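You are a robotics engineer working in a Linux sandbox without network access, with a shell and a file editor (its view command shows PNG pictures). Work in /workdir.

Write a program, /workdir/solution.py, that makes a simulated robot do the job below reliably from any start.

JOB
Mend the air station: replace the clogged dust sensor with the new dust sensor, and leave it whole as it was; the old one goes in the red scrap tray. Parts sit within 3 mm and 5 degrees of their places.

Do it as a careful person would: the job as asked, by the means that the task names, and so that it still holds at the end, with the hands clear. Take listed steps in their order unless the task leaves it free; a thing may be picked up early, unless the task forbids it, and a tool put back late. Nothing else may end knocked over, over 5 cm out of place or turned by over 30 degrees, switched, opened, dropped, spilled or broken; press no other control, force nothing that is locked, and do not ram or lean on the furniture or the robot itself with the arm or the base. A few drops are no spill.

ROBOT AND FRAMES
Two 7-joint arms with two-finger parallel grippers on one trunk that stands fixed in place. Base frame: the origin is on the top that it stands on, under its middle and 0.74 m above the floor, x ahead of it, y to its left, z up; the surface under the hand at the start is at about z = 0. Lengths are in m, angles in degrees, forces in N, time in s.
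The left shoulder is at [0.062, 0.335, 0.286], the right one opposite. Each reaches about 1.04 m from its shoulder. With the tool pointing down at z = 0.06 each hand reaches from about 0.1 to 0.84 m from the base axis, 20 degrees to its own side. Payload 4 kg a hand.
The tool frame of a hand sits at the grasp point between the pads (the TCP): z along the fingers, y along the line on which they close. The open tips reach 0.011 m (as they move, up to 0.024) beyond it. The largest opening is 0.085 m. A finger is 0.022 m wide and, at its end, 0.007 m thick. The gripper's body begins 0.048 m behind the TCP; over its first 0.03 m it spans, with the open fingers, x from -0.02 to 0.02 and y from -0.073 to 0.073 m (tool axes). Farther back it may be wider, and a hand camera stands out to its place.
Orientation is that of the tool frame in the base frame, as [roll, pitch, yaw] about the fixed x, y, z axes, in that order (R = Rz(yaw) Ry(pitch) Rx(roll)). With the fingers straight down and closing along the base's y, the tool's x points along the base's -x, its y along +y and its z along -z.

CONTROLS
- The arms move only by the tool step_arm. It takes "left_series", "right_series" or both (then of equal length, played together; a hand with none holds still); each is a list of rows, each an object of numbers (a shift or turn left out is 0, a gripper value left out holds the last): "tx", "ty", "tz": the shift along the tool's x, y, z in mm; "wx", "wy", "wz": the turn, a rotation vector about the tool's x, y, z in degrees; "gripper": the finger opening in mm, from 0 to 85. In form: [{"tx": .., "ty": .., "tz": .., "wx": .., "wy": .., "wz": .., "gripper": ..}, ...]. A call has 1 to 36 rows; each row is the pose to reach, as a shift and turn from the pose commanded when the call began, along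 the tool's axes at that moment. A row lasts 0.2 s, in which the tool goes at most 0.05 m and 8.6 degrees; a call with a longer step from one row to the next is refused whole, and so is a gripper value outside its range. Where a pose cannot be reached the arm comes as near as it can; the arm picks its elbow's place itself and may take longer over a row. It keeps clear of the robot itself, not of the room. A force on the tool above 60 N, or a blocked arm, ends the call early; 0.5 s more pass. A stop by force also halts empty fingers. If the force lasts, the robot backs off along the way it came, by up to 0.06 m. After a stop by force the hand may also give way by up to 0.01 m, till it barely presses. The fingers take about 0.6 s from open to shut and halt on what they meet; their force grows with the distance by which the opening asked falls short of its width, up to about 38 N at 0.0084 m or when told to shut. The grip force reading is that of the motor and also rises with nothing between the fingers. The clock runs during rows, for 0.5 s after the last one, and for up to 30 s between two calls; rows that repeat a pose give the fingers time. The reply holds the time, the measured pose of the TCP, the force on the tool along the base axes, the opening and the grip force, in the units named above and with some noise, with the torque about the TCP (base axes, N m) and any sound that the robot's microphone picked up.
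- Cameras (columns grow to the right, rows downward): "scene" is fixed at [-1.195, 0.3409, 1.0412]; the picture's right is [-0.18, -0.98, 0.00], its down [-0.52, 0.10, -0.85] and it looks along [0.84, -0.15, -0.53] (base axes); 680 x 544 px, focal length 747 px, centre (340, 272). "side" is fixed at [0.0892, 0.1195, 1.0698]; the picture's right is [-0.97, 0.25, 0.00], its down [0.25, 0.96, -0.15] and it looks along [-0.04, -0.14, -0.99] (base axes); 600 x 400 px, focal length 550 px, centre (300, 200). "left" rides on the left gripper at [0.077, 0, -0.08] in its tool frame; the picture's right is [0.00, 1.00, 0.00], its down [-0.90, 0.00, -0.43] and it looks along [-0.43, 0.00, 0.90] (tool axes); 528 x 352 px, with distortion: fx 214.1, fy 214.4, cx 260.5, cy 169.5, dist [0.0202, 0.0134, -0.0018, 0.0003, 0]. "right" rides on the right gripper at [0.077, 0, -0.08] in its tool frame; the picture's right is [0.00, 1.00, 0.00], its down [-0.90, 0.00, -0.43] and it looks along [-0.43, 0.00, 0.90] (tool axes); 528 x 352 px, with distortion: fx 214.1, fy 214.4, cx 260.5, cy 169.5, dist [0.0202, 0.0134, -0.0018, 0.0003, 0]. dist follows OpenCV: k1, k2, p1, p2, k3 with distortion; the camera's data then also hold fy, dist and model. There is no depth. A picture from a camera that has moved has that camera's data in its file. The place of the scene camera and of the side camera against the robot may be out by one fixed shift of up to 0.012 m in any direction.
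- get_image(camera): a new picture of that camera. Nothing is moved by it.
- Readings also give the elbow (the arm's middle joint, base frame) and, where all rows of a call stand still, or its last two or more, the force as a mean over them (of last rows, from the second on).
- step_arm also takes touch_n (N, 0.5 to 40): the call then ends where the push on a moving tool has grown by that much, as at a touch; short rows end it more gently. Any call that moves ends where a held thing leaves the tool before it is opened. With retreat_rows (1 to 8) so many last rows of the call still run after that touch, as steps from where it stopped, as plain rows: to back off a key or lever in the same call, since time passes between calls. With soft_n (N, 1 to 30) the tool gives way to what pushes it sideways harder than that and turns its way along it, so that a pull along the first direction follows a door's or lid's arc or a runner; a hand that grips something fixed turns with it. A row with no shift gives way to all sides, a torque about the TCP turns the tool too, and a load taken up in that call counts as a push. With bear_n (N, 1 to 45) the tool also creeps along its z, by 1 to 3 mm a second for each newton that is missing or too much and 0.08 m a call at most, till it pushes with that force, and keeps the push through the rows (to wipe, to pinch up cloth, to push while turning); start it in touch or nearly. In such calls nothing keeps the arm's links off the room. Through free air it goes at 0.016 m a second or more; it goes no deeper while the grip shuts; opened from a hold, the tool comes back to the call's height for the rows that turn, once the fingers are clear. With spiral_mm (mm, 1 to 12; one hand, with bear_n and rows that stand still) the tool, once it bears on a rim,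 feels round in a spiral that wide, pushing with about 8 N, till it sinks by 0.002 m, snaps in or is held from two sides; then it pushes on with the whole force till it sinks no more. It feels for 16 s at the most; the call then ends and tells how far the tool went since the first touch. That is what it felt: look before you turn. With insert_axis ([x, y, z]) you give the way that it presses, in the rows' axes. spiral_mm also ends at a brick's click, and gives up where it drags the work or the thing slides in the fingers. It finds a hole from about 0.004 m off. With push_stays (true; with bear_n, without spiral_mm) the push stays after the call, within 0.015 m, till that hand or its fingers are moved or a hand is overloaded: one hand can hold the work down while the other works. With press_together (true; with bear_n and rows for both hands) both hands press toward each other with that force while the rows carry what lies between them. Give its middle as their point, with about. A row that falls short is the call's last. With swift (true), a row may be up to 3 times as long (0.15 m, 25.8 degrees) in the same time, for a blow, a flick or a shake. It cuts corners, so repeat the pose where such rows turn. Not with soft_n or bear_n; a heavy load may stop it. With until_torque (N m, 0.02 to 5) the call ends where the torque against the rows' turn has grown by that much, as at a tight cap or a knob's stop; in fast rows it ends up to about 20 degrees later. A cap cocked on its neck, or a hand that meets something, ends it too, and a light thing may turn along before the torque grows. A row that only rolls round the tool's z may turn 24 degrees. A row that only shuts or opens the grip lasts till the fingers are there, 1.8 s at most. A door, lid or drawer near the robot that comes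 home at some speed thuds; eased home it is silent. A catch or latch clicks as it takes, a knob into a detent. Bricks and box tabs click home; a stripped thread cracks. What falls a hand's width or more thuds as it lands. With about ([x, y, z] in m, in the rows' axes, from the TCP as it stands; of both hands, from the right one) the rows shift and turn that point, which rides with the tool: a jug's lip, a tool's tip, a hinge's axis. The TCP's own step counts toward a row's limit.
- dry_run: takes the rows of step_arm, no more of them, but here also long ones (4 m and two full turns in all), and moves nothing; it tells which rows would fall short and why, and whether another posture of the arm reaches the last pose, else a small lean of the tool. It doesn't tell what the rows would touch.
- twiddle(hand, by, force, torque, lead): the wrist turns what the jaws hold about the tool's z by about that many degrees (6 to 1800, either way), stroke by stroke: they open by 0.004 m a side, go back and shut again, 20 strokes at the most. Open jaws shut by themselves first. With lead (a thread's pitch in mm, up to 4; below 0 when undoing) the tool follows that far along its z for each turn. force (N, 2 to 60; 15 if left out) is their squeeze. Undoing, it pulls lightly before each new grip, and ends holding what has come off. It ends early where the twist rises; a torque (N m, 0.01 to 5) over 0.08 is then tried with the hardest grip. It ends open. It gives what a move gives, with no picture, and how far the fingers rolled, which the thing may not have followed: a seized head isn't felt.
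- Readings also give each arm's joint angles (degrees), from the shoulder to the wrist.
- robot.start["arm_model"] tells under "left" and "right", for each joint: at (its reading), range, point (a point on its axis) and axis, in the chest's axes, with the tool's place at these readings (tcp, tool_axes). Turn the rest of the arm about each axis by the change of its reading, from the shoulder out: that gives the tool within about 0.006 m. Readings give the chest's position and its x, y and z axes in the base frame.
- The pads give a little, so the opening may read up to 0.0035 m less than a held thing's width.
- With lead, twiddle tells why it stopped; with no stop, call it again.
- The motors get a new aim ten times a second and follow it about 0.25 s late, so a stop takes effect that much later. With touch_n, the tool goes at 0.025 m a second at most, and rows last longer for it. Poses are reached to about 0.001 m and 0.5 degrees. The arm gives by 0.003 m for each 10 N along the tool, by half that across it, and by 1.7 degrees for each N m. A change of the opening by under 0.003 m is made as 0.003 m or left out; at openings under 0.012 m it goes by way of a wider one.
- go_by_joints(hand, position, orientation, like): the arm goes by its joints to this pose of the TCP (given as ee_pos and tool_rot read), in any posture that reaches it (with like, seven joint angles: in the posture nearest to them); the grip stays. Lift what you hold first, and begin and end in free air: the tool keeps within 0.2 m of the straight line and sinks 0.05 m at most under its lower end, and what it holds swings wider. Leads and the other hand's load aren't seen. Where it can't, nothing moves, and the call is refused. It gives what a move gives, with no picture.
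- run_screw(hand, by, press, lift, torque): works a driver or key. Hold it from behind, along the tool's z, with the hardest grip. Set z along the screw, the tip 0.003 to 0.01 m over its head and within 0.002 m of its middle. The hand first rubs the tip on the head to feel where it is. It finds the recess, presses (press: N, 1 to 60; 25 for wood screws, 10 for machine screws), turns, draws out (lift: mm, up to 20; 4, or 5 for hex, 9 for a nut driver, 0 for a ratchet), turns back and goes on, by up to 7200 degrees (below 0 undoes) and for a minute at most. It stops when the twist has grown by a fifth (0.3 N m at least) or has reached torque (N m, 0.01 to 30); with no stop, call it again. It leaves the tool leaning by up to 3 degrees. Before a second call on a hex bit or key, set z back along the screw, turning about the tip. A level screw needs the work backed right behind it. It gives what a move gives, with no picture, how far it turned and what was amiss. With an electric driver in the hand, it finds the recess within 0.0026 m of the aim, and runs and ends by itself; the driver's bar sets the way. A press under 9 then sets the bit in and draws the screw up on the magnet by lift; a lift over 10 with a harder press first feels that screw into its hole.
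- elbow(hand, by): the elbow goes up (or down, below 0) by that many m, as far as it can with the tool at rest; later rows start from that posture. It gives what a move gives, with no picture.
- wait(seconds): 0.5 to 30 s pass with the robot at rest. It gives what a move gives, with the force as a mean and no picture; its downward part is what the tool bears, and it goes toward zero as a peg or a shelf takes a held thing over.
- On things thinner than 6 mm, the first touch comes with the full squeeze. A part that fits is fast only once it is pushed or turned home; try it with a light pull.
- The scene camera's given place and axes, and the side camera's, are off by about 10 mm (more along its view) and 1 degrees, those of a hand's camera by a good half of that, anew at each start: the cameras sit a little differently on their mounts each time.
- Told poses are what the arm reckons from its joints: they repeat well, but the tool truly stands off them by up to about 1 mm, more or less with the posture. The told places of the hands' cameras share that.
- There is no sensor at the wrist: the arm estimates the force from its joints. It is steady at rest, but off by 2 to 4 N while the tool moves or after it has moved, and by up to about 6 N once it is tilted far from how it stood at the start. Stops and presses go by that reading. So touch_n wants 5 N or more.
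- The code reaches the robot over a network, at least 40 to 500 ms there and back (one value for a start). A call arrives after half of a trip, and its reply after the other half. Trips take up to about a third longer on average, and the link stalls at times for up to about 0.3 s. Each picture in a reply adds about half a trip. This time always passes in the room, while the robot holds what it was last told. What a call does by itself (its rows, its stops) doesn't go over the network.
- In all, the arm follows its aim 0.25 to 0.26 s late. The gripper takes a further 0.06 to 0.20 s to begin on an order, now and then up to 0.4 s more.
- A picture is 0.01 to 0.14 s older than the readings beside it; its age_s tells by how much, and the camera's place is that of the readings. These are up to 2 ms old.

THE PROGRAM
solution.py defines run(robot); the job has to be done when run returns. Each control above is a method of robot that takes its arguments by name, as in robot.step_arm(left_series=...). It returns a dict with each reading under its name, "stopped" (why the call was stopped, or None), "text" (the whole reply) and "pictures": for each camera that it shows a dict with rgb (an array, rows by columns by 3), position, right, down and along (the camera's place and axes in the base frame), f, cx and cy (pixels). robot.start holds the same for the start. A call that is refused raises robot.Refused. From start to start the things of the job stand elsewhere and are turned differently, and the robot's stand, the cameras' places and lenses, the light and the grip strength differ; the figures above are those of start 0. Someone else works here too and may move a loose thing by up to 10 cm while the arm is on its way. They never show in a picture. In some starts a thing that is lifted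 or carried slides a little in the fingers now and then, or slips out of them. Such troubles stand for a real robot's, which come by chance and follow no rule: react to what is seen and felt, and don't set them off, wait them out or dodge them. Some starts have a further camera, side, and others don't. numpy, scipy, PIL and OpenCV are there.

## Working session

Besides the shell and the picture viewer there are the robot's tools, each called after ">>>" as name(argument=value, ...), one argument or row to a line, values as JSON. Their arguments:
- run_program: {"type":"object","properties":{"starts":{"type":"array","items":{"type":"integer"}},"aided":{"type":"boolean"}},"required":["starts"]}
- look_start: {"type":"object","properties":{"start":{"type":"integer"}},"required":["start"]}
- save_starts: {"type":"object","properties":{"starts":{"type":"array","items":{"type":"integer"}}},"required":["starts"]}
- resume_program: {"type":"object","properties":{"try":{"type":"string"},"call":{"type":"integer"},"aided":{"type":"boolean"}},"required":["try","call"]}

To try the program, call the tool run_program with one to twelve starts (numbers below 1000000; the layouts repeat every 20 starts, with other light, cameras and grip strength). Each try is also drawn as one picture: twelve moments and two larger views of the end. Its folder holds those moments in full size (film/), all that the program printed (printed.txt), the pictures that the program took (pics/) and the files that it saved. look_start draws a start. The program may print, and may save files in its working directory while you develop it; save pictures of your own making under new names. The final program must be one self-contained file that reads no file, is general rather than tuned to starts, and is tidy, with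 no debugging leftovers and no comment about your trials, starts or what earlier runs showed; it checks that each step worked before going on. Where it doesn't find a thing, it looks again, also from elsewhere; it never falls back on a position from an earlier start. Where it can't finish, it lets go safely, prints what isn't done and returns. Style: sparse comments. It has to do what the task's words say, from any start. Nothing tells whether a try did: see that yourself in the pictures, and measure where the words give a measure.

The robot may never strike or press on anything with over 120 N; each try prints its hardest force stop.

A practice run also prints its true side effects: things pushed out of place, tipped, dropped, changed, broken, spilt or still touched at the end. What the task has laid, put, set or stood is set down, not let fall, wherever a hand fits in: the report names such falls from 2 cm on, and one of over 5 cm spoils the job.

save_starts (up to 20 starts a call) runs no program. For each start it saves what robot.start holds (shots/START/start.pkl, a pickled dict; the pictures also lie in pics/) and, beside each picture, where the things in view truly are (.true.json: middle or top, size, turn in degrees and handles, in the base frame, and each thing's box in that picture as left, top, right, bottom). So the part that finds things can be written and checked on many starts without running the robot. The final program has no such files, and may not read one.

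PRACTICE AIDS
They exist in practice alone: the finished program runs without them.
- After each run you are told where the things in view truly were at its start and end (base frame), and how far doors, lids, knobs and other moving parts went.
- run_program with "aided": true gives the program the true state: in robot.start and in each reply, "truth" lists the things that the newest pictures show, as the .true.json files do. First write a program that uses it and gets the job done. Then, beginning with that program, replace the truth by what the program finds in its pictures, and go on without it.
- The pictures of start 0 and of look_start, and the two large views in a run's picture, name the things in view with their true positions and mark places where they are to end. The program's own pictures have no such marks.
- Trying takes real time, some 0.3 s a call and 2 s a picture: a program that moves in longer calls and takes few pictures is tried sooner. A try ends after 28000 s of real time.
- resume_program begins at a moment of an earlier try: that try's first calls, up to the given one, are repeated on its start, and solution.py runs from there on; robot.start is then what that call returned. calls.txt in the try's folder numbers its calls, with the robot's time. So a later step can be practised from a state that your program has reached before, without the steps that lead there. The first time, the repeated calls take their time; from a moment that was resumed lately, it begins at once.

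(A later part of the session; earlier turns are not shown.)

```bash
cd /workdir; cat runs/031_start717/log.txt | cut -c1-200 | head -150
```

```text
  p1 c1 l survey<run |  |base [-185. -116.   -0.] -69.0 t0 u4.5  {'tray', 'new', 'bar', 'base', 'old', 'hood'}
  p2 c2 r survey<run | tray s1.00 v1.00 c1.00 x0 |base [-185. -116.   -0.] -69.0 t0 u4.4 CHANGE  {'new', 'bar', 'base', 'old', 'hood'}
## plan {('hood', None), ('hood', 'base')} [-0.3109  0.3569  0.799 ]
  p3 c16 l survey<run | hood s0.89 v1.00 c1.00 x11; new s1.00 v1.00 c1.00 x1; tray s0.85 v1.00 c1.00 x10 |base [ 3.7 -0.8 -0. ] 0.1 t0 u3.6 CHANGE  
  p4 c25 r survey<run | hood s0.80 v1.00 c1.00 x3; new s1.00 v1.00 c0.98 x3; tray s1.00 v1.00 c1.00 x5 |base [ 1.  -0.6 -0. ] 0.0 t0 u2.2  
  p5 c32 l calibrate | hood s1.00 v1.00 c1.00 x2 |base [ 0.8 -0.2 -0. ] 0.0 t0 u1.5  
  p6 c35 l calibrate | hood s0.88 v1.00 c1.00 x0 |base [ 0.6 -0.5 -0. ] 0.1 t0 u1.1  
  p7 c39 l calibrate | hood s0.95 v1.00 c1.00 x1 |base [ 0.3 -0.6 -0. ] 0.2 t0 u0.8  
  p8 c45 l reach | hood s0.98 v1.00 c1.00 x1 |hood [ 0.7 -0.3  0. ] 0.2 t0 u0.6  
  p9 c47 l reach | hood s0.99 v1.00 c1.00 x1 |hood [ 0.5 -0.3  0. ] 0.1 t0 u0.6  
open 3.4 left 0.0 [ 0.0595 -0.018 ]
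hold True -0.0022 1.5
pull 0.0028 0.2 15.8 pop
## DROP ('hood', None) [0.194 0.097 0.079]
## Trouble: injected.
find hood [(0.92, 21, 0.82, 0.81), (0.9, 20, 0.81, 0.81), (0.9, 20, 0.81, 0.8), (0.71, 9, 0.74, 0.33)]
settle hood None [0.2648 0.108  0.0327] 155 25 0.0127
  p10 c82 l recover<run | hood s0.92 v0.82 c0.81 x0 |hood [-1.2 -0.   1.7] 0.9 t155 u0.6 CHANGE 6.8s 
transfer hood None 51.4 ('left', 0.057, 140)
find hood [(0.95, 18, 0.66, 0.79), (0.95, 18, 0.65, 0.8), (0.95, 18, 0.65, 0.8), (0.95, 18, 0.65, 0.8)]
settle hood None [0.2653 0.1079 0.0318] 155 25 0.0118
  p11 c89 l reach | hood s0.95 v0.66 c0.79 x0 |hood [-0.7 -0.1  0.8] 0.5 t155 u0.6 2.0s 
find hood [(0.78, 10, 0.61, 0.91), (0.7, 13, 1.0, 1.0), (0.69, 12, 1.0, 1.0), (0.56, 3, 1.0, 1.0)]
settle hood None [0.2378 0.0727 0.0309] 151 29 0.0109
  p12 c91 l reach | hood s0.70 v1.00 c1.00 x0 |hood [-28.1 -35.1  -0. ] 12.4 t155 u0.6 CHANGE 3.6s 
transfer hood None 100.0 None
drag hood [0.02414815 0.00647048 0.        ] ('right', 0.01020408163265306)
   elbow right True 0.006
  p13 c104 r calibrate | base s0.98 v0.46 c0.76 x1 |base [ 0.1 -1.1 -0. ] -0.0 t0 u1.6  
  p14 c108 r calibrate | base s0.94 v0.74 c0.70 x1 |base [-0.2 -0.6 -0. ] -0.1 t0 u1.2  
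   elbow right True 0.01
  p15 c114 r calibrate | base s0.83 v0.63 c0.85 x2 |base [-0.1 -0.2 -0. ] 0.0 t0 u0.9  
find hood [(0.93, 18, 0.67, 1.0), (0.93, 18, 0.67, 1.0), (0.93, 18, 0.67, 1.0), (0.93, 18, 0.67, 1.0)]
settle hood None [0.2655 0.1084 0.0317] 154 26 0.0117
  p16 c120 r reach | hood s0.93 v0.67 c1.00 x0 |hood [-0.5  0.3  0.7] 0.4 t155 u0.9 CHANGE 4.9s 
transfer hood None 50.5 ('right', 0.057, 150)
find hood [(0.89, 15, 0.61, 0.95), (0.89, 15, 0.61, 0.95), (0.8, 10, 0.57, 0.6), (0.66, 6, 0.57, 0.61)]
settle hood None [0.2663 0.1083 0.0311] 155 25 0.0111
  p17 c124 r reach | hood s0.89 v0.61 c0.95 x0 |hood [0.3 0.3 0.1] 0.2 t155 u0.9 3.1s 
find hood [(0.55, 2, 0.75, 1.0), (0.52, 1, 0.7, 0.79), (0.49, 0, 0.76, 0.79), (0.49, -1, 1.0, 1.0)]
  p18 c126 r reach | hood s0.80 v1.00 c1.00 x1 |hood [0.3 0.7 0.3] 0.4 t155 u0.9 3.7s 
   elbow right False 0.056
   elbow right False 0.001
   elbow right False 0.032
  p19 c142 r hover | hood s0.83 v1.00 c1.00 x3 |hood [-0.3  0.  -0. ] 44.7 t90 u0.8  
   elbow right False 0.021
  p20 c145 r hover | hood s0.86 v1.00 c1.00 x5 |hood [-0.3 -1.  -0.4] -62.1 t90 u0.8  
set down hood -0.0003
  p21 c150 r confirm<let_go | hood s0.90 v1.00 c1.00 x2 |hood [-0.9 -0.  -0.5] 46.1 t90 u0.7  
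transfer bar None 1.6 ('right', 0.016, 0)
   elbow right True 0.007
   elbow right True 0.003
  p22 c158 r reach | base s0.82 v0.82 c0.83 x1; tray s0.73 v1.00 c0.80 x1 |bar [ 0.7 -0.4 -0. ] -0.2 t0 u0.6 CHANGE  
transfer bar None 1.6 ('right', 0.016, 0)
  p23 c161 r reach | base s0.86 v0.82 c0.84 x0 |bar [ 0.7 -0.4 -0. ] -0.2 t0 u0.6  
  p24 c163 r reach | base s0.63 v0.79 c0.53 x1 |bar [ 0.9 -0.3 -2. ] -0.2 t6 u0.6  
## Trouble: the fingers met something above the clamp bar.
  p25 c168 r recover<run | base s0.89 v0.79 c0.94 x0 |bar [-0.1 -1.3 -0. ] -0.2 t0 u0.6 CHANGE  {'new'}
find new [(1.0, 35, 1.0, 1.0), (1.0, 35, 1.0, 1.0), (1.0, 22, 1.0, 1.0), (1.0, 22, 1.0, 1.0)]
settle new None [ 0.1434 -0.0581  0.0102] 0 0 -0.0008
  p26 c173 r search<advance | new s1.00 v1.00 c1.00 x3 |new [ 0.3 -0.   0. ] -0.3 t0 u0.6  
transfer bar None 1.9 ('left', 0.016, 8)
  p27 c180 l reach | base s0.95 v0.70 c0.85 x0 |bar [ 0.  -1.3 -0. ] -0.2 t0 u0.6  
  p28 c189 l reach | base s0.77 v0.75 c0.89 x1 |bar [ 0.  -1.4 -0. ] -0.1 t0 u0.5  
  p29 c203 l hover | bar s0.94 v1.00 c0.89 x1 |bar [-0.   0.5 -0.2] -0.1 t1 u0.5  
  p30 c205 l hover | bar s0.95 v1.00 c0.91 x1 |bar [0.2 0.4 0.1] -0.0 t0 u0.5  
set down bar 0.0001
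  p31 c210 l confirm<let_go | bar s1.00 v1.00 c0.76 x0 |bar [-0.2  0.1  0. ] -0.0 t0 u0.5  
transfer old tray 0.0 ('right', 0.034, 0)
  p32 c223 r reach | base s0.92 v0.84 c0.90 x0 |old [ 1.  -0.5  0. ] -0.1 t0 u0.6 CHANGE  {'new'}
   elbow right True 0.007
find new [(1.0, 36, 1.0, 1.0), (1.0, 36, 1.0, 1.0), (1.0, 22, 1.0, 1.0), (1.0, 22, 1.0, 1.0)]
settle new None [ 0.1433 -0.0585  0.0105] 0 0 -0.0005
  p33 c228 r search<advance | new s1.00 v1.00 c1.00 x1 |new [ 0.3 -0.5  0. ] -0.4 t0 u0.6  
transfer old tray 0.0 ('right', 0.034, 0)
  p34 c232 r reach | base s0.92 v0.84 c0.88 x0 |old [ 0.9 -0.4  0. ] -0.2 t0 u0.6 CHANGE  {'new'}
find new [(1.0, 36, 1.0, 1.0), (1.0, 36, 1.0, 1.0), (1.0, 22, 1.0, 1.0), (1.0, 22, 1.0, 1.0)]
settle new None [ 0.1431 -0.0584  0.0104] 0 0 -0.0006
  p35 c236 r search<advance | new s1.00 v1.00 c1.00 x1 |new [ 0.1 -0.4  0. ] -0.3 t0 u0.5  
transfer old tray 0.0 ('right', 0.034, 0)
  p36 c240 r reach | base s0.91 v0.84 c0.87 x0 |old [ 0.9 -0.5  0. ] -0.1 t0 u0.5 CHANGE  {'new'}
find new [(1.0, 36, 1.0, 1.0), (1.0, 36, 1.0, 1.0), (1.0, 22, 1.0, 1.0), (1.0, 22, 1.0, 1.0)]
settle new None [ 0.1435 -0.0587  0.0104] 0 0 -0.0006
  p37 c244 r search<advance | new s1.00 v1.00 c1.00 x1 |new [ 0.5 -0.6  0. ] -0.4 t0 u0.5  
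transfer old tray 0.0 ('right', 0.034, 0)
  p38 c248 r reach | base s0.91 v0.84 c0.88 x0 |old [ 0.9 -0.6  0. ] -0.2 t0 u0.5 CHANGE  {'new'}
find new [(1.0, 36, 1.0, 1.0), (1.0, 36, 1.0, 1.0), (1.0, 22, 1.0, 1.0), (1.0, 22, 1.0, 1.0)]
settle new None [ 0.143  -0.0586  0.0107] 0 0 -0.0003
  p39 c252 r search<advance | new s1.00 v1.00 c1.00 x0 |new [ 0.  -0.6  0. ] -0.2 t0 u0.5  
transfer old tray 0.0 ('right', 0.034, 0)
  p40 c256 r reach | base s0.88 v0.84 c0.88 x0 |old [ 1.  -0.4  0. ] -0.2 t0 u0.5 CHANGE  {'new'}
find new [(1.0, 36, 1.0, 1.0), (1.0, 36, 1.0, 1.0), (1.0, 22, 1.0, 1.0), (1.0, 22, 1.0, 1.0)]
settle new None [ 0.1431 -0.0585  0.0107] 0 0 -0.0003
  p41 c260 r search<advance | new s1.00 v1.00 c1.00 x0 |new [ 0.1 -0.5  0. ] -0.1 t0 u0.5  
transfer old tray 0.0 ('right', 0.034, 0)
  p42 c264 r reach | base s0.92 v0.84 c0.88 x0 |old [ 1.  -0.5  0. ] -0.2 t0 u0.5 CHANGE  {'new'}
find new [(1.0, 36, 1.0, 1.0), (1.0, 36, 1.0, 1.0), (1.0, 22, 1.0, 1.0), (1.0, 22, 1.0, 1.0)]
settle new None [ 0.1433 -0.0584  0.0106] 0 0 -0.0004
  p43 c268 r search<advance | new s1.00 v1.00 c1.00 x1 |new [ 0.3 -0.4  0. ] -0.4 t0 u0.5  
transfer old tray 0.0 ('right', 0.034, 0)
  p44 c272 r reach | base s0.89 v0.84 c0.85 x0 |old [ 0.8 -0.3  0. ] -0.2 t0 u0.5 CHANGE  {'new'}
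find new [(1.0, 36, 1.0, 1.0), (1.0, 36, 1.0, 1.0), (1.0, 22, 1.0, 1.0), (1.0, 22, 1.0, 1.0)]
settle new None [ 0.1433 -0.0583  0.0105] 0 0 -0.0005
  p45 c276 r search<advance | new s1.00 v1.00 c1.00 x1 |new [ 0.4 -0.3  0. ] -0.3 t0 u0.5  
transfer old tray 0.0 ('right', 0.034, 0)
  p46 c280 r reach | base s0.93 v0.84 c0.88 x0 |old [ 1.  -0.3  0. ] -0.2 t0 u0.5 CHANGE  {'new'}
find new [(1.0, 36, 1.0, 1.0), (1.0, 36, 1.0, 1.0), (1.0, 22, 1.0, 1.0), (1.0, 22, 1.0, 1.0)]
settle new None [ 0.143  -0.0586  0.0105] 0 0 -0.0005
  p47 c284 r search<advance | new s1.00 v1.00 c1.00 x1 |new [ 0.1 -0.5  0. ] -0.4 t0 u0.5  
transfer old tray 0.0 ('right', 0.034, 0)
  p48 c288 r reach | base s0.90 v0.84 c0.88 x0 |old [ 0.9 -0.3  0. ] -0.2 t0 u0.5 CHANGE  {'new'}
find new [(1.0, 36, 1.0, 1.0), (1.0, 36, 1.0, 1.0), (1.0, 22, 1.0, 1.0), (1.0, 22, 1.0, 1.0)]
settle new None [ 0.1433 -0.0582  0.0107] 0 0 -0.0003
  p49 c292 r search<advance | new s1.00 v1.00 c1.00 x1 |new [ 0.3 -0.2  0. ] -0.5 t0 u0.5  
transfer old tray 0.0 ('right', 0.034, 0)
  p50 c296 r reach | base s0.92 v0.84 c0.88 x0 |old [ 0.8 -0.4  0. ] -0.2 t0 u0.5 CHANGE  {'new'}
find new [(1.0, 36, 1.0, 1.0), (1.0, 36, 1.0, 1.0), (1.0, 22, 1.0, 1.0), (1.0, 22, 1.0, 1.0)]
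settle new None [ 0.1432 -0.0585  0.0106] 0 0 -0.0004
  p51 c300 r search<advance | new s1.00 v1.00 c1.00 x1 |new [ 0.3 -0.5  0. ] -0.5 t0 u0.5  
transfer old tray 0.0 ('right', 0.034, 0)
  p52 c304 r reach | base s0.89 v0.84 c0.88 x0 |old [ 1.  -0.3  0. ] -0.2 t0 u0.5 CHANGE  {'new'}
find new [(1.0, 36, 1.0, 1.0), (1.0, 36, 1.0, 1.0), (1.0, 22, 1.0, 1.0), (1.0, 22, 1.0, 1.0)]
settle new None [ 0.1432 -0.0585  0.0107] 0 0 -0.0003
  p53 c308 r search<advance | new s1.00 v1.00 c1.00 x0 |new [ 0.2 -0.5  0. ] -0.2 t0 u0.5  
transfer old tray 0.0 ('right', 0.034, 0)
  p54 c312 r reach | base s0.90 v0.84 c0.86 x0 |old [ 0.9 -0.4  0. ] -0.2 t0 u0.5 CHANGE  {'new'}
find new [(1.0, 36, 1.0, 1.0), (1.0, 36, 1.0, 1.0), (1.0, 22, 1.0, 1.0), (1.0, 22, 1.0, 1.0)]
settle new None [ 0.1432 -0.0585  0.0105] 1 1 -0.0005
  p55 c316 r search<advance | new s1.00 v1.00 c1.00 x1 |new [ 0.3 -0.4  0. ] -0.1 t0 u0.5  
transfer old tray 0.0 ('right', 0.034, 0)
  p56 c320 r reach | base s0.87 v0.84 c0.88 x0 |old [ 1.  -0.5  0. ] -0.2 t0 u0.5 CHANGE  {'new'}
find new [(1.0, 36, 1.0, 1.0), (1.0, 36, 1.0, 1.0), (1.0, 22, 1.0, 1.0), (1.0, 22, 1.0, 1.0)]
settle new None [ 0.143  -0.0585  0.0106] 1 1 -0.0004
  p57 c324 r search<advance | new s1.00 v1.00 c1.00 x0 |new [ 0.1 -0.4  0. ] -0.0 t0 u0.5  
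transfer old tray 0.0 ('right', 0.034, 0)
  p58 c328 r reach | base s0.87 v0.84 c0.89 x0 |old [ 0.9 -0.5  0. ] -0.2 t0 u0.5 CHANGE  {'new'}
find new [(1.0, 36, 1.0, 1.0), (1.0, 36, 1.0, 1.0), (1.0, 22, 1.0, 1.0), (1.0, 22, 1.0, 1.0)]
settle new None [ 0.143  -0.0586  0.0105] 1 1 -0.0005
  p59 c332 r search<advance | new s1.00 v1.00 c1.00 x1 |new [ 0.1 -0.5  0. ] -0.2 t0 u0.5  
transfer old tray 0.0 ('right', 0.034, 0)
  p60 c336 r reach | base s0.89 v0.84 c0.88 x0 |old [ 0.8 -0.5  0. ] -0.1 t0 u0.4 CHANGE  {'new'}
find new [(1.0, 36, 1.0, 1.0), (1.0, 36, 1.0, 1.0), (1.0, 22, 1.0, 1.0), (1.0, 22, 1.0, 1.0)]
settle new None [ 0.1434 -0.0585  0.0108] 0 0 -0.0002
  p61 c340 r search<advance | new s1.00 v1.00 c1.00 x1 |new [ 0.4 -0.5  0. ] -0.3 t0 u0.4  
transfer old tray 0.0 ('right', 0.034, 0)
  p62 c344 r reach | base s0.91 v0.84 c0.91 x0 |old [ 1.  -0.4  0. ] -0.2 t0 u0.4 CHANGE  {'new'}
find new [(1.0, 36, 1.0, 1.0), (1.0, 36, 1.0, 1.0), (1.0, 22, 1.0, 1.0), (1.0, 22, 1.0, 1.0)]
settle new None [ 0.143  -0.0584  0.0108] 1 1 -0.0002
  p63 c348 r search<advance | new s1.00 v1.00 c1.00 x0 |new [ 0.1 -0.4  0. ] -0.2 t0 u0.4  
transfer old tray 0.0 ('right', 0.034, 0)
```

```bash
cd /workdir; cat runs/031_start717/log.txt | cut -c1-200 | sed -n '151,400p' | grep -v "^find\|^settle new\|search<adv\|^transfer old" | tail -70; cat dev/sheet.py; python3 dev/sheet.py 031_start717 1.4 32 33 24 25
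```

```text
transfer bar base 1.1 ('left', 0.016, 8)
## Trouble: the left hand was held up on its way.
  p128 c623 l recover<run |  |bar [ 0.3 -0.1  0. ] -0.0 t0 u0.4  
transfer bar base 2.0 ('right', 0.016, 16)
   elbow left True 0.009
  p129 c634 r reach | bar s1.00 v1.00 c0.96 x0 |bar [-0.3 -0.6  0. ] -0.1 t0 u0.3  
  p130 c636 r reach | bar s1.00 v1.00 c0.74 x0 |bar [-0.3 -0.6  0. ] -0.1 t0 u0.3  
  p131 c643 r hover | bar s0.96 v1.00 c0.92 x1; base s0.93 v0.53 c0.67 x0 |base [-0.1 -0.3 -0. ] -0.0 t0 |bar [-0.3 -0.7 -0. ] -0.1 t1 u0.3  
  p132 c645 r hover | bar s0.93 v1.00 c0.85 x2; base s0.80 v0.60 c0.61 x1 |base [-0.3 -0.3 -0. ] -0.0 t0 |bar [-0.1 -0.   0.2] -0.1 t0 u0.3  
  p133 c649 r look_at_load<seat<put | bar s0.95 v0.85 c0.93 x0 |bar [-0.  -0.2  0.1] -0.1 t0 u0.3  
seat bar 0 0 [ 0.3 -0.2  0.1] [ 0.   0.2 -0.1] -0.1 -0.3 True
  p134 c652 r confirm<let_go | base s0.83 v0.78 c0.78 x0 |bar [-0.1 -0.3 -0. ] -0.0 t0 u0.3  
confirm bar 1.0 0.91 0.93 [ 0.4 -0.1  0.5 -0.1  0.   0. ]
transfer hood None 18.9 ('right', 0.057, 100)
  p135 c657 r reach |  |hood [   2.8  -91.5 -226.5] 85.5 t97 u0.3 CHANGE  {'hood'}
## Trouble: the hood is not to be seen where it was.
  p136 c659 r recover<run |  |hood [   1.8  -93.5 -230.5] -75.5 t93 u0.3  {'hood'}
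   elbow right True 0.004
   elbow left True 0.008
   elbow left True 0.006
settle hood None [ 0.3686 -0.2796  0.0212] 180 0 0.0012
transfer hood None 100.0 None
drag hood [0.025 0.    0.   ] ('right', 50.575666216492564)
  p146 c746 r reach | hood s0.99 v0.90 c1.00 x4 |hood [1.  0.2 0. ] 0.2 t180 u0.3  
  p147 c750 r reach | hood s1.00 v0.98 c1.00 x4 |hood [0.9 0.2 0. ] 0.2 t180 u0.3  
  p148 c758 r confirm<drag | hood s1.00 v1.00 c0.83 x3 |hood [ 0.3 -0.   0. ] 0.1 t180 u0.3 CHANGE  
transfer hood None 100.0 None
drag hood [0.025 0.    0.   ] ('right', 50.502293279981544)
  p149 c763 r reach | hood s0.97 v0.90 c1.00 x3 |hood [0.5 0.1 0. ] 0.1 t180 u0.3  
  p150 c767 r reach | hood s1.00 v0.98 c1.00 x4 |hood [0.6 0.2 0. ] 0.1 t180 u0.3  
  p151 c775 r confirm<drag | hood s0.45 v1.00 c0.62 x6 |hood [19.5  4.6  0. ] -0.1 t180 u0.3  
transfer hood None 100.0 None
drag hood [0.025 0.    0.   ] ('right', 52.54457333067538)
  p152 c780 r reach | hood s0.49 v0.90 c0.75 x4 |hood [20.3  4.8  0. ] -0.1 t180 u0.3  
  p153 c783 r reach | hood s1.00 v1.00 c0.79 x4 |hood [0.4 0.2 0. ] 0.1 t180 u0.3 CHANGE  
transfer hood None 100.0 None
drag hood [0.025 0.    0.   ] ('right', 50.47860879808104)
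  p154 c788 r reach | hood s1.00 v0.90 c1.00 x3 |hood [0.7 0.2 0. ] 0.2 t180 u0.3  
  p155 c792 r reach | hood s0.99 v0.98 c1.00 x3 |hood [0.5 0.4 0. ] 0.1 t180 u0.3  
  p156 c800 r confirm<drag | hood s0.45 v1.00 c0.62 x7 |hood [18.3  3.9  0. ] -0.3 t180 u0.3  
transfer hood None 100.0 None
drag hood [0.025 0.    0.   ] ('right', 52.461910815471256)
  p157 c805 r reach |  |hood [18.3  3.9  0. ] -0.3 t180 u0.3  
## Trouble: the hood is not to be seen where it was.
settle hood None [ 0.3681 -0.2791  0.022 ] 179 1 0.002
  p158 c807 r recover<run | hood s1.00 v1.00 c1.00 x3 |hood [1.  0.2 0. ] 0.1 t180 u0.3 CHANGE  
transfer hood None 100.0 None
drag hood [0.025 0.    0.   ] ('right', 50.551058529597874)
  p159 c811 r reach | hood s0.97 v1.00 c0.90 x4 |hood [0.2 0.1 0. ] 0.2 t180 u0.3  
  p160 c813 r reach | hood s1.00 v1.00 c0.95 x8 |hood [0.4 0.3 0. ] 0.1 t180 u0.3  
  p161 c821 r confirm<drag | hood s0.95 v1.00 c1.00 x3 |hood [-0.3 -0.1  0. ] -0.3 t180 u0.3 CHANGE  
transfer hood None 100.0 None
drag hood [0.025 0.    0.   ] ('right', 50.536046073909034)
  p162 c824 r reach | hood s1.00 v1.00 c0.93 x4 |hood [-0.6 -0.2  0. ] -0.3 t180 u0.3  
  p163 c826 r reach | hood s1.00 v1.00 c0.96 x4 |hood [-0.4 -0.1  0. ] -0.3 t180 u0.3  
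  p164 c834 r confirm<drag | hood s0.99 v1.00 c1.00 x3 |hood [0.2 0.3 0. ] 0.5 t180 u0.3 CHANGE  
transfer hood None 100.0 None
drag hood [0.025 0.    0.   ] ('right', 50.678522950798985)
  p165 c837 r reach | hood s1.00 v1.00 c0.93 x3 |hood [0.  0.1 0. ] 0.5 t180 u0.3  
  p166 c839 r reach | hood s1.00 v1.00 c0.96 x5 |hood [ 0.2 -0.1  0. ] 0.4 t180 u0.3  
  p167 c847 r confirm<drag | hood s0.99 v1.00 c1.00 x2 |hood [-0.4  0.4  0. ] -0.1 t180 u0.3 CHANGE  
transfer hood None 100.0 None
drag hood [0.025 0.    0.   ] ('right', 50.82181208764353)
  p168 c850 r reach | hood s1.00 v1.00 c0.95 x3 |hood [-0.5  0.5  0. ] -0.1 t180 u0.3  
  p169 c852 r reach | hood s0.98 v1.00 c0.96 x5 |hood [-0.4  0.5  0. ] -0.2 t180 u0.3  
  p170 c860 r confirm<drag | hood s0.98 v1.00 c1.00 x3 |hood [-0.6  0.6  0. ] 0.1 t180 u0.3 CHANGE  
transfer hood None 100.0 None
drag hood [0.025 0.    0.   ] ('right', 50.78162514703409)
## Trouble: found no way to take the hood.
## Not done: the hood is not snapped on.
import pickle,glob,cv2,numpy as np,sys
r=sys.argv[1]; sc=float(sys.argv[2]) if len(sys.argv)>2 else .6; cols=int(1900/528/sc)
fs=sorted(glob.glob(f'runs/{r}/p*.pkl'))
if len(sys.argv)>3: fs=[f for f in fs if int(f.split('/p')[-1][:-4]) in map(int,sys.argv[3:])]
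ims=[]
for f in fs:
    d=pickle.load(open(f,'rb'))
    im=d['pic']['rgb'][...,::-1].copy()
    cv2.putText(im,f"{f[-7:-4]} {d['hand']} {d['tag']} {d['load'] and d['load'][1]}",(3,20),0,0.7,(0,0,255),2)
    ims.append(cv2.resize(im,None,fx=sc,fy=sc,interpolation=cv2.INTER_AREA if sc<1 else cv2.INTER_CUBIC))
while len(ims)%cols: ims.append(ims[0]*0)
cv2.imwrite('/tmp/m.png',np.vstack([np.hstack(ims[i:i+cols]) for i in range(0,len(ims),cols)]))
```

```bash
cd /workdir; cat src/c_z_eyes.py
```

```text
# ---------------------------------------------------------------- keeping track

# Boxes round a finger: size in x, y, z, how far behind the tip, how far out from the pad.
FINGER_BOXES = ((.024, .009, .038, .018, .001), (.034, .022, .026, .040, .003), (.042, .060, .060, .075, .004))


def is_seated(seat, pose):
    miss = offset(seat, pose)
    return np.linalg.norm(miss[:2]) < .003 and miss[2] < .0028 and np.linalg.norm(miss[3:]) < math.radians(4.5)


class Eyes:
    """A Kalman filter over the things' poses and over how the two hand cameras sit on their mounts."""
    PART = {key: slice(6 * i, 6 * i + 6) for i, key in enumerate(HANDS + tuple(SIZE))}

    def __init__(self, arms, room):
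        self.arms, self.room = arms, room
        self.mount = {hand: np.eye(4) for hand in HANDS}
        self.doubt = np.zeros((6 * len(self.PART),) * 2)
        for hand in HANDS:
            self.doubt[self.PART[hand], self.PART[hand]] = spread(4.5, 4.5, 4.5, .5, .5, .5)
        self.on = {"old": "base", "bar": "base", "hood": "base"}
        self.missing, self.unseen = set(SIZE), set(SIZE)
        self.changes = 0
        self.load_seen = False
        self.hand = self.picture = None
        room.pose.update({name: frame(z=.006 + SEAT[name] if name in self.on else SIZE[name][2] / 2) for name in SIZE})
        for name in self.on:
            self.loosen([name], spread(.4, .4, 0, 0, 0, .4))

    # -- who carries whom

    def carrier(self, name):
        return self.on.get(name, name)

    def group(self, name):
        return [other for other in self.room.pose if self.carrier(other) == self.carrier(name)]

    def face(self, name):
        """The thing whose edges tell where this one is."""
        return "hood" if self.carrier(name) == self.carrier("hood") else self.carrier(name)

    def held(self, name):
        return self.arms.load is not None and self.arms.load.name == name

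    def loosen(self, names, doubt, about=None):
        """Let these things have moved as one, by doubt in the axes of the first or of about."""
        about = self.room.pose[names[0]] if about is None else about
        spread_out = np.zeros((len(self.doubt), 6))
        for name in names:
            spread_out[self.PART[name]] = carried(np.linalg.inv(self.room.pose[name]) @ about)
        self.doubt += spread_out @ doubt @ spread_out.T

    def jostle(self, name, shift, turn):
        self.loosen(self.group(name), spread(shift, shift, 0, 0, 0, turn), frame(*self.room.pose[name][:3, 3]))

    def forget(self, name):
        self.doubt[self.PART[name]] = self.doubt[:, self.PART[name]] = 0

    def lose(self, name):
        self.missing |= set(self.group(name))
        self.changes += 1

    def detach(self, name):
        """The thing is in the fingers now, centred between them."""
        self.jostle(name, 1, 1)
        self.on.pop(name, None)
        self.forget(name)
        tool = self.room.pose[name] @ np.linalg.inv(self.arms.load.pose)
        self.loosen([name], spread(2, .25, 2, .4, 1.5, .3), tool)

    def attach(self, name, carrier, pose):
        """The thing has been let go at pose, on carrier or on the table."""
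        self.room.pose[name] = pose
        self.forget(name)
        if carrier:
            self.on[name] = carrier
            copy = np.eye(len(self.doubt))
            copy[self.PART[name], self.PART[carrier]] = carried(np.linalg.inv(pose) @ self.room.pose[carrier])
            self.doubt = copy @ self.doubt @ copy.T
            self.jostle(carrier, 1, 1)
        play = .5 if carrier == "base" else 2.5
        self.loosen([name], spread(play, play, 0, 0, 0, play), frame(*pose[:3, 3]))

    def unsure(self, hand):
        """How badly the sideways place of the hand's camera is known."""
        return math.sqrt(np.linalg.eigvalsh(self.doubt[self.PART[hand], self.PART[hand]][:3, :3])[-1])

    # -- one picture

    def snap(self, hand):
        picture = Picture(self.arms.call("get_image", camera=hand)["pictures"][hand])
        way = offset(self.picture.told, picture.told) if hand == self.hand else np.ones(6)
        drift = .55 * math.sqrt(min(np.linalg.norm(way * [5, 5, 5, 1, 1, 1]), 1))
        self.hand, self.picture = hand, picture
        resting = [name for name in self.room.pose if not self.held(name)]
        self.loosen(resting, spread(drift, drift, 0, 0, 0, drift / 6), frame(*picture.told[:3, 3]))

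    def camera(self):
        return self.picture.told @ self.mount[self.hand]

    def blocks(self, name=None):
        """The boxes that may hide the thing, in the camera's frame."""
        boxes = []
        for other, pose in self.room.pose.items():
            inside = name == "hood" and self.carrier(name) == self.carrier(other) or (other, name) == ("tray", "old")
            if other != name and other not in self.missing and not inside:
                boxes += [(part, size + .002) for part, size in solids_of(other, pose)]
        if name == "base":
            boxes += solids_of(name, self.room.pose[name])[3:]
        tool, opening = self.arms.tool(self.hand), self.arms.opening(self.hand)
        for side, (x, y, z, back, gap) in itertools.product((-1, 1), FINGER_BOXES):
            boxes.append((tool @ frame(0, side * (opening / 2 + gap + y / 2), tip_depth(opening) - back), np.array([x, y, z])))
        centres, radii = self.arms.spheres(OTHER[self.hand])
        boxes += [(frame(*centre), np.full(3, 1.8 * radius)) for centre, radius in zip(centres, radii) if radius > .01]
        boxes += [(frame(z=.045), np.array([.1, .1, .09])), (frame(-.025, 0, .1025), np.array([.19, .058, .027])),
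                  (frame(-.04, 0, .26), np.array([.12, .05, .3]))]
        back = np.linalg.inv(self.camera())
        return [(back @ pose, size) for pose, size in boxes]

    def expect(self, name):
        """A thing's pose in the camera's frame, its dependence on the state, and its covariance."""
        pose = np.linalg.inv(self.camera()) @ self.room.pose[name]
        link = np.zeros((6, len(self.doubt)))
        link[:, self.PART[name]], link[:, self.PART[self.hand]] = np.eye(6), -carried(np.linalg.inv(pose))
        return pose, link, link @ self.doubt @ link.T

    def surprise(self, name, fit):
        """What the fit says against what was expected, the covariance of that, and its squared size."""
        pose, _, doubt = self.expect(name)
        sight = np.r_[pose[:3, 3] @ pose[:3, :3], 0, 0, 0]
        lateral = .12 + .8 * np.linalg.norm(sight)
        doubt = doubt + fit.doubt + spread(lateral, lateral, lateral + .2, .6, .6, .2) + np.outer(sight, sight) * .004 ** 2
        news = offset(pose, fit.pose) + fit.rest
        return news, doubt, news @ np.linalg.solve(doubt, news)

    def absorb(self, name, fit):
        news, doubt, size = self.surprise(name, fit)
        gain = self.doubt @ self.expect(name)[1].T @ np.linalg.inv(doubt * max(size / 16, 1))
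        step = gain @ news
        self.doubt = self.doubt - gain @ (doubt * max(size / 16, 1)) @ gain.T
        for hand in HANDS:
            self.mount[hand] = self.mount[hand] @ motion(step[self.PART[hand]])
        for other, pose in self.room.pose.items():
            self.room.pose[other] = pose @ motion(step[self.PART[other]])
            if self.held(other):
                self.arms.load.pose = self.arms.load.pose @ motion(step[self.PART[other]])

    def follow(self, name, slack):
        """Fit a thing near where it is expected."""
        pose, _, doubt = self.expect(name)
        blocks = self.blocks(name)
        start = search(self.picture, name, pose, doubt + slack, blocks, 2500)[1]
        return Fit(self.picture, name, start, doubt + slack, blocks)

    def patches(self, name):
        """The middles of the patches of a thing's colour, as rays, with their areas at unit distance."""
        mask = cv2.morphologyEx(self.picture.tinted(TINT[name]), cv2.MORPH_OPEN, np.ones((2, 2)))
        mask = cv2.morphologyEx(mask, cv2.MORPH_CLOSE, np.ones((9, 9)))
        mask = cv2.morphologyEx(mask, cv2.MORPH_OPEN, np.ones((4, 4)))
        for contour in cv2.findContours(mask, cv2.RETR_EXTERNAL, cv2.CHAIN_APPROX_SIMPLE)[0]:
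            patch = cv2.moments(cv2.convexHull(contour))
            if patch["m00"] > 120:
                ray = self.picture.ray((patch["m10"] / patch["m00"], patch["m01"] / patch["m00"]))
                length = np.linalg.norm(ray)
                yield self.camera()[:3, :3] @ ray / length, patch["m00"] / self.picture.focal.prod() / length ** 3

    def candidates(self, name, lies, slack, near=lambda point: True):
        """Fits of the thing to each patch of its colour; a lie is an attitude, raised to the height of the middle."""
        picture, camera, blocks = self.picture, self.camera(), self.blocks(name)
        mount_doubt, fits = self.doubt[self.PART[self.hand], self.PART[self.hand]], []
        faces = np.prod(SIZE[name]) / SIZE[name] / (2.2 if name == "base" else 1)
        for ray, area in self.patches(name):
            tries = []
            for lie in lies if ray[2] < -.35 else ():
                distance = (lie[2, 3] - camera[2, 3]) / ray[2]
                middle = camera[:3, 3] + distance * ray
                if distance > .75 or not .3 < area * distance ** 2 / (np.abs(lie[2, :3]) @ faces) < 2.8 or not near(middle):
                    continue
                for yaw in range(0, 180 if np.abs(lie[2, :3]).max() > .999 else 360, 15):
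                    lying = frame(*middle[:2], yaw=yaw) @ lie
                    pose = np.linalg.inv(camera) @ lying
                    turn, view = carried(np.linalg.inv(lying) @ frame(*middle)), carried(np.linalg.inv(pose))
                    doubt = turn @ slack @ turn.T + view @ mount_doubt @ view.T
                    tries.append((*search(picture, name, pose, doubt, blocks, 900), doubt))
            for _, pose, doubt in sorted(tries, key=lambda entry: -entry[0])[:2 + len(lies) // 2]:
                fits.append(Fit(picture, name, search(picture, name, pose, doubt, blocks)[1], doubt, blocks))
        return fits

    def relocate(self, name, fit):
        """Shift a thing, and what it carries, over the table to where the fit has it."""
        was, now = self.room.pose[name], self.camera() @ fit.pose
        if name in self.unseen:
            self.room.visited.append(tuple(now[:2, 3]))
        eye = self.camera()[:3, 3]
        middle = eye + (now[:3, 3] - eye) * (eye[2] - was[2, 3]) / (eye[2] - now[2, 3])
        turn = math.degrees(Rotation.from_matrix(now[:3, :3] @ was[:3, :3].T).as_rotvec()[2])
        if was[2, 2] > .9:
            turn = wrap(turn, 180)
            fit.pose = fit.pose if (now[:3, 0] @ (frame(yaw=turn) @ was)[:3, 0]) > 0 else fit.pose @ frame(yaw=180)
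        shift = frame(*middle[:2], yaw=turn) @ frame(*-was[:2, 3])
        for other in self.group(name):
            self.room.pose[other] = shift @ self.room.pose[other]
        self.jostle(name, 20, 20)
        self.missing -= set(self.group(name))
        self.unseen -= set(self.group(name))
        self.absorb(name, fit)
        self.changes += apart(was, self.room.pose[name]) > .008 or abs(turn) > 8

    def check(self, name, closely):
        """Confirm a thing where it should be, or find where it went; tell whether it was seen."""
        known, was = name not in self.missing, self.room.pose[name]
        loose = name in SEAT and name not in self.on and name not in self.unseen
        if loose and not known:
            return self.find(name)
        if loose and closely and tilt_of(was @ levelled(was) if name == "hood" else was) > 5 and self.find(name):
            return True
        fit = self.follow(name, spread(2.5, 2.5, 1, 1, 1, 2.5)) if known else None
        support = .45 if name == "hood" and tilt_of(was) > 45 else .6
        if known and fit.sound(support, .1, .25) and self.surprise(name, fit)[2] < (24 if closely else 100):
            if closely:
                self.absorb(name, fit)
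            return True
        lie = frame(z=was[2, 3]) if was[2, 2] > .99 else frame(*-was[:2, 3]) @ was
        fits = self.candidates(name, [lie], spread(6, 6, .7, .7, .7, 6))
        fits = [found for found in fits if found.sound(.72, .45, .45)] + ([fit] if known and fit.sound(.7, .25, .3) else [])
        if fits:
            self.relocate(name, max(fits, key=lambda found: found.support))
            return True
        if known and fit.share > .5 and fit.colour < .2:
            self.lose(name)
        return loose and closely and self.find(name)

    def find(self, name):
        """Look for a part that may have fallen: on the table any way up, or perched on other things."""
        def lies(turns, floors):
            return [raised(turn, floor + half_height(name, turn)) for turn in turns for floor in floors]

        def perched(point):
            return any(box_distance(point, self.room.pose[other], SIZE[other] + [0, 0, .2]) < SIZE[name][0] / 2
                       for other in SIZE if other != name and other not in self.missing)

        level = [tipped(0, 0), tipped(0, 90), tipped(0, 180)] + [tipped(1, 90)] * (name != "bar")
        aslant = level + [tipped(axis, angle + flip) for axis in (0, 1) for angle in (20, 42, 66) for flip in (0, 180)]
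        fits = self.candidates(name, lies(level, [0]), spread(6, 6, .7, .7, .7, 6))
        fits = [fit for fit in fits if fit.sound(.7, .45, .45)]
        if not any(fit.support > .8 and not perched((self.camera() @ fit.pose)[:3, 3]) for fit in fits):
            fits += [fit for fit in self.candidates(name, lies(aslant, (.004, .02, .04)), spread(6, 6, 6, 8, 8, 6), perched)
                     if perched((self.camera() @ fit.pose)[:3, 3])]
        log("find", name, sorted([(round(f.support, 2), round(f.evidence), round(f.share, 2), round(f.colour, 2)) for f in fits])[::-1][:4])
        fits = [fit for fit in fits if fit.sound(.66, .45, .45)]
        if not fits:
            return False
        most = max(fit.support for fit in fits)
        best = max((fit for fit in fits if fit.support > most - .08), key=lambda fit: fit.evidence)
        twins = [Fit(self.picture, name, best.pose @ frame(yaw=yaw) @ tipped(0, roll), spread(2, 2, 2, 2, 2, 2), self.blocks(name))
                 for yaw in (0, 180) for roll in (0, 180)]
        last = np.linalg.inv(self.camera()) @ self.room.pose[name]
        self.settle(name, max([best] + twins, key=lambda twin: twin.evidence - np.linalg.norm(offset(last, twin.pose)[3:])))
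        return True

    def settle(self, name, fit):
        """Note a part that has been found: in its seat, in the tray, flat on the table or anyhow."""
        pose = self.camera() @ fit.pose
        upright = pose @ levelled(pose)
        level = frame(*pose[:2, 3], yaw=yaw_of(upright)) @ levelled(pose).T
        floor = pose[2, 3] - half_height(name, level)
        level = raised(level, half_height(name, level))
        seats = [self.room.pose["base"] @ frame(z=SEAT[name], yaw=yaw) @ tipped(0, roll)
                 for yaw in (0, 180) for roll in ((0, 180) if name == "bar" else (0,))]
        seats = [seat for seat in seats if is_seated(seat, pose)]
        moved = offset(self.room.pose[name], pose)
        self.changes += bool(seats) or np.linalg.norm(moved[:3]) > .008 or np.linalg.norm(moved[3:]) > .2
        self.missing.discard(name)
        if seats:
            self.attach(name, "base", seats[0])
        elif name == "old" and tilt_of(upright) < 8 and floor < .009 and self.in_tray(pose):
            self.attach(name, "tray", raised(level, TRAY_FLOOR))
            self.changes += 1
        else:
            flat = half_height(name, pose) - half_height(name, level) < .002 and floor < .004 and not self.in_tray(pose)
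            self.attach(name, None, level if flat else pose)
            self.loosen([name], spread(4, 4, 4, 6, 6, 6) * (not flat))
            self.absorb(name, fit)
        log("settle", name, self.on.get(name), np.round(pose[:3, 3], 4), round(tilt_of(pose)), round(tilt_of(upright)), round(floor, 4))

    def in_tray(self, pose):
        return (np.abs(offset(self.room.pose["tray"], pose)[:2]) < SIZE["tray"][:2] / 2 - .014).all()

    def check_load(self):
        """Measure how the held thing sits in the fingers."""
        load = self.arms.load
        tool = self.room.pose[load.name] @ np.linalg.inv(load.pose)
        self.loosen([load.name], spread(3, .05, 3, .05, 2, .05), tool)
        turn = carried(np.linalg.inv(load.pose))
        fit = self.follow(load.name, turn @ spread(5, .5, 4, .5, 4, .5) @ turn.T)
        self.load_seen = fit.support > .5
        if self.load_seen:
            self.absorb(load.name, fit)

    def look_at_load(self):
        self.snap(self.arms.load.hand)
        self.check_load()

    def look(self, hand, wanted=()):
        """Take a picture and check every thing against it, the wanted ones closely; tell which were seen."""
        self.snap(hand)
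        seen = set()
        if self.arms.holds(hand):
            self.check_load()
        faces = [self.face(name) for name in wanted]
        for name in dict.fromkeys(faces + [self.face(name) for name in SIZE]):
            if not self.held(name) and name == self.face(name) and self.check(name, name in faces):
                seen |= set(self.group(name))
        self.chart_table()
        return seen

    def confirm(self, hand, name):
        """See that a part lies where it was let go; if it doesn't, it has to be found anew."""
        if name not in self.look(hand, [name]):
            self.lose(name)
        elif self.face(name) != name:
            fit = self.follow(name, spread(2, 2, 2, 3, 3, 3))
            pose = self.camera() @ fit.pose
            log("confirm", name, round(fit.support, 2), round(fit.share, 2), round(fit.colour, 2), np.round(offset(self.room.pose[name], pose) * [1e3, 1e3, 1e3, 57, 57, 57], 1))
            placed = self.in_tray(pose) and pose[2, 3] < .03 if self.on[name] == "tray" else is_seated(self.room.pose[name], pose)
            if not (placed and fit.sound(.75 if name == "new" else .4, .1, .4)):
                del self.on[name]
                self.lose(name)

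    def chart_table(self):
        """Note where the last picture shows bare table and where it shows something else."""
        picture = self.picture
        light, warm, green, _ = picture.tints
        shade = .12 * np.clip(1 - light, 0, 1) ** 2
        steep = np.abs(cv2.GaussianBlur(picture.slopes[LIGHT].real, (0, 0), 1)
                       + 1j * cv2.GaussianBlur(picture.slopes[LIGHT].imag, (0, 0), 1)) / (light + .1)
        plain = (light > .42) & (warm < .05) & (warm > -.055 - shade) & (np.abs(green) < .03) & (steep < .035)
        points = place(np.linalg.inv(self.camera()), self.room.cell_points().reshape(-1, 3))
        seen = picture.shows(points, [(pose, size + .008) for pose, size in self.blocks()])
        seen &= np.linalg.norm(points, axis=1) < 2.2 * self.camera()[2, 3]
        bare = picture.read(plain.astype(np.uint8), picture.project(points)) > .7
        self.room.note_table((seen & bare).reshape(Room.CELLS), (seen & ~bare).reshape(Room.CELLS))
```

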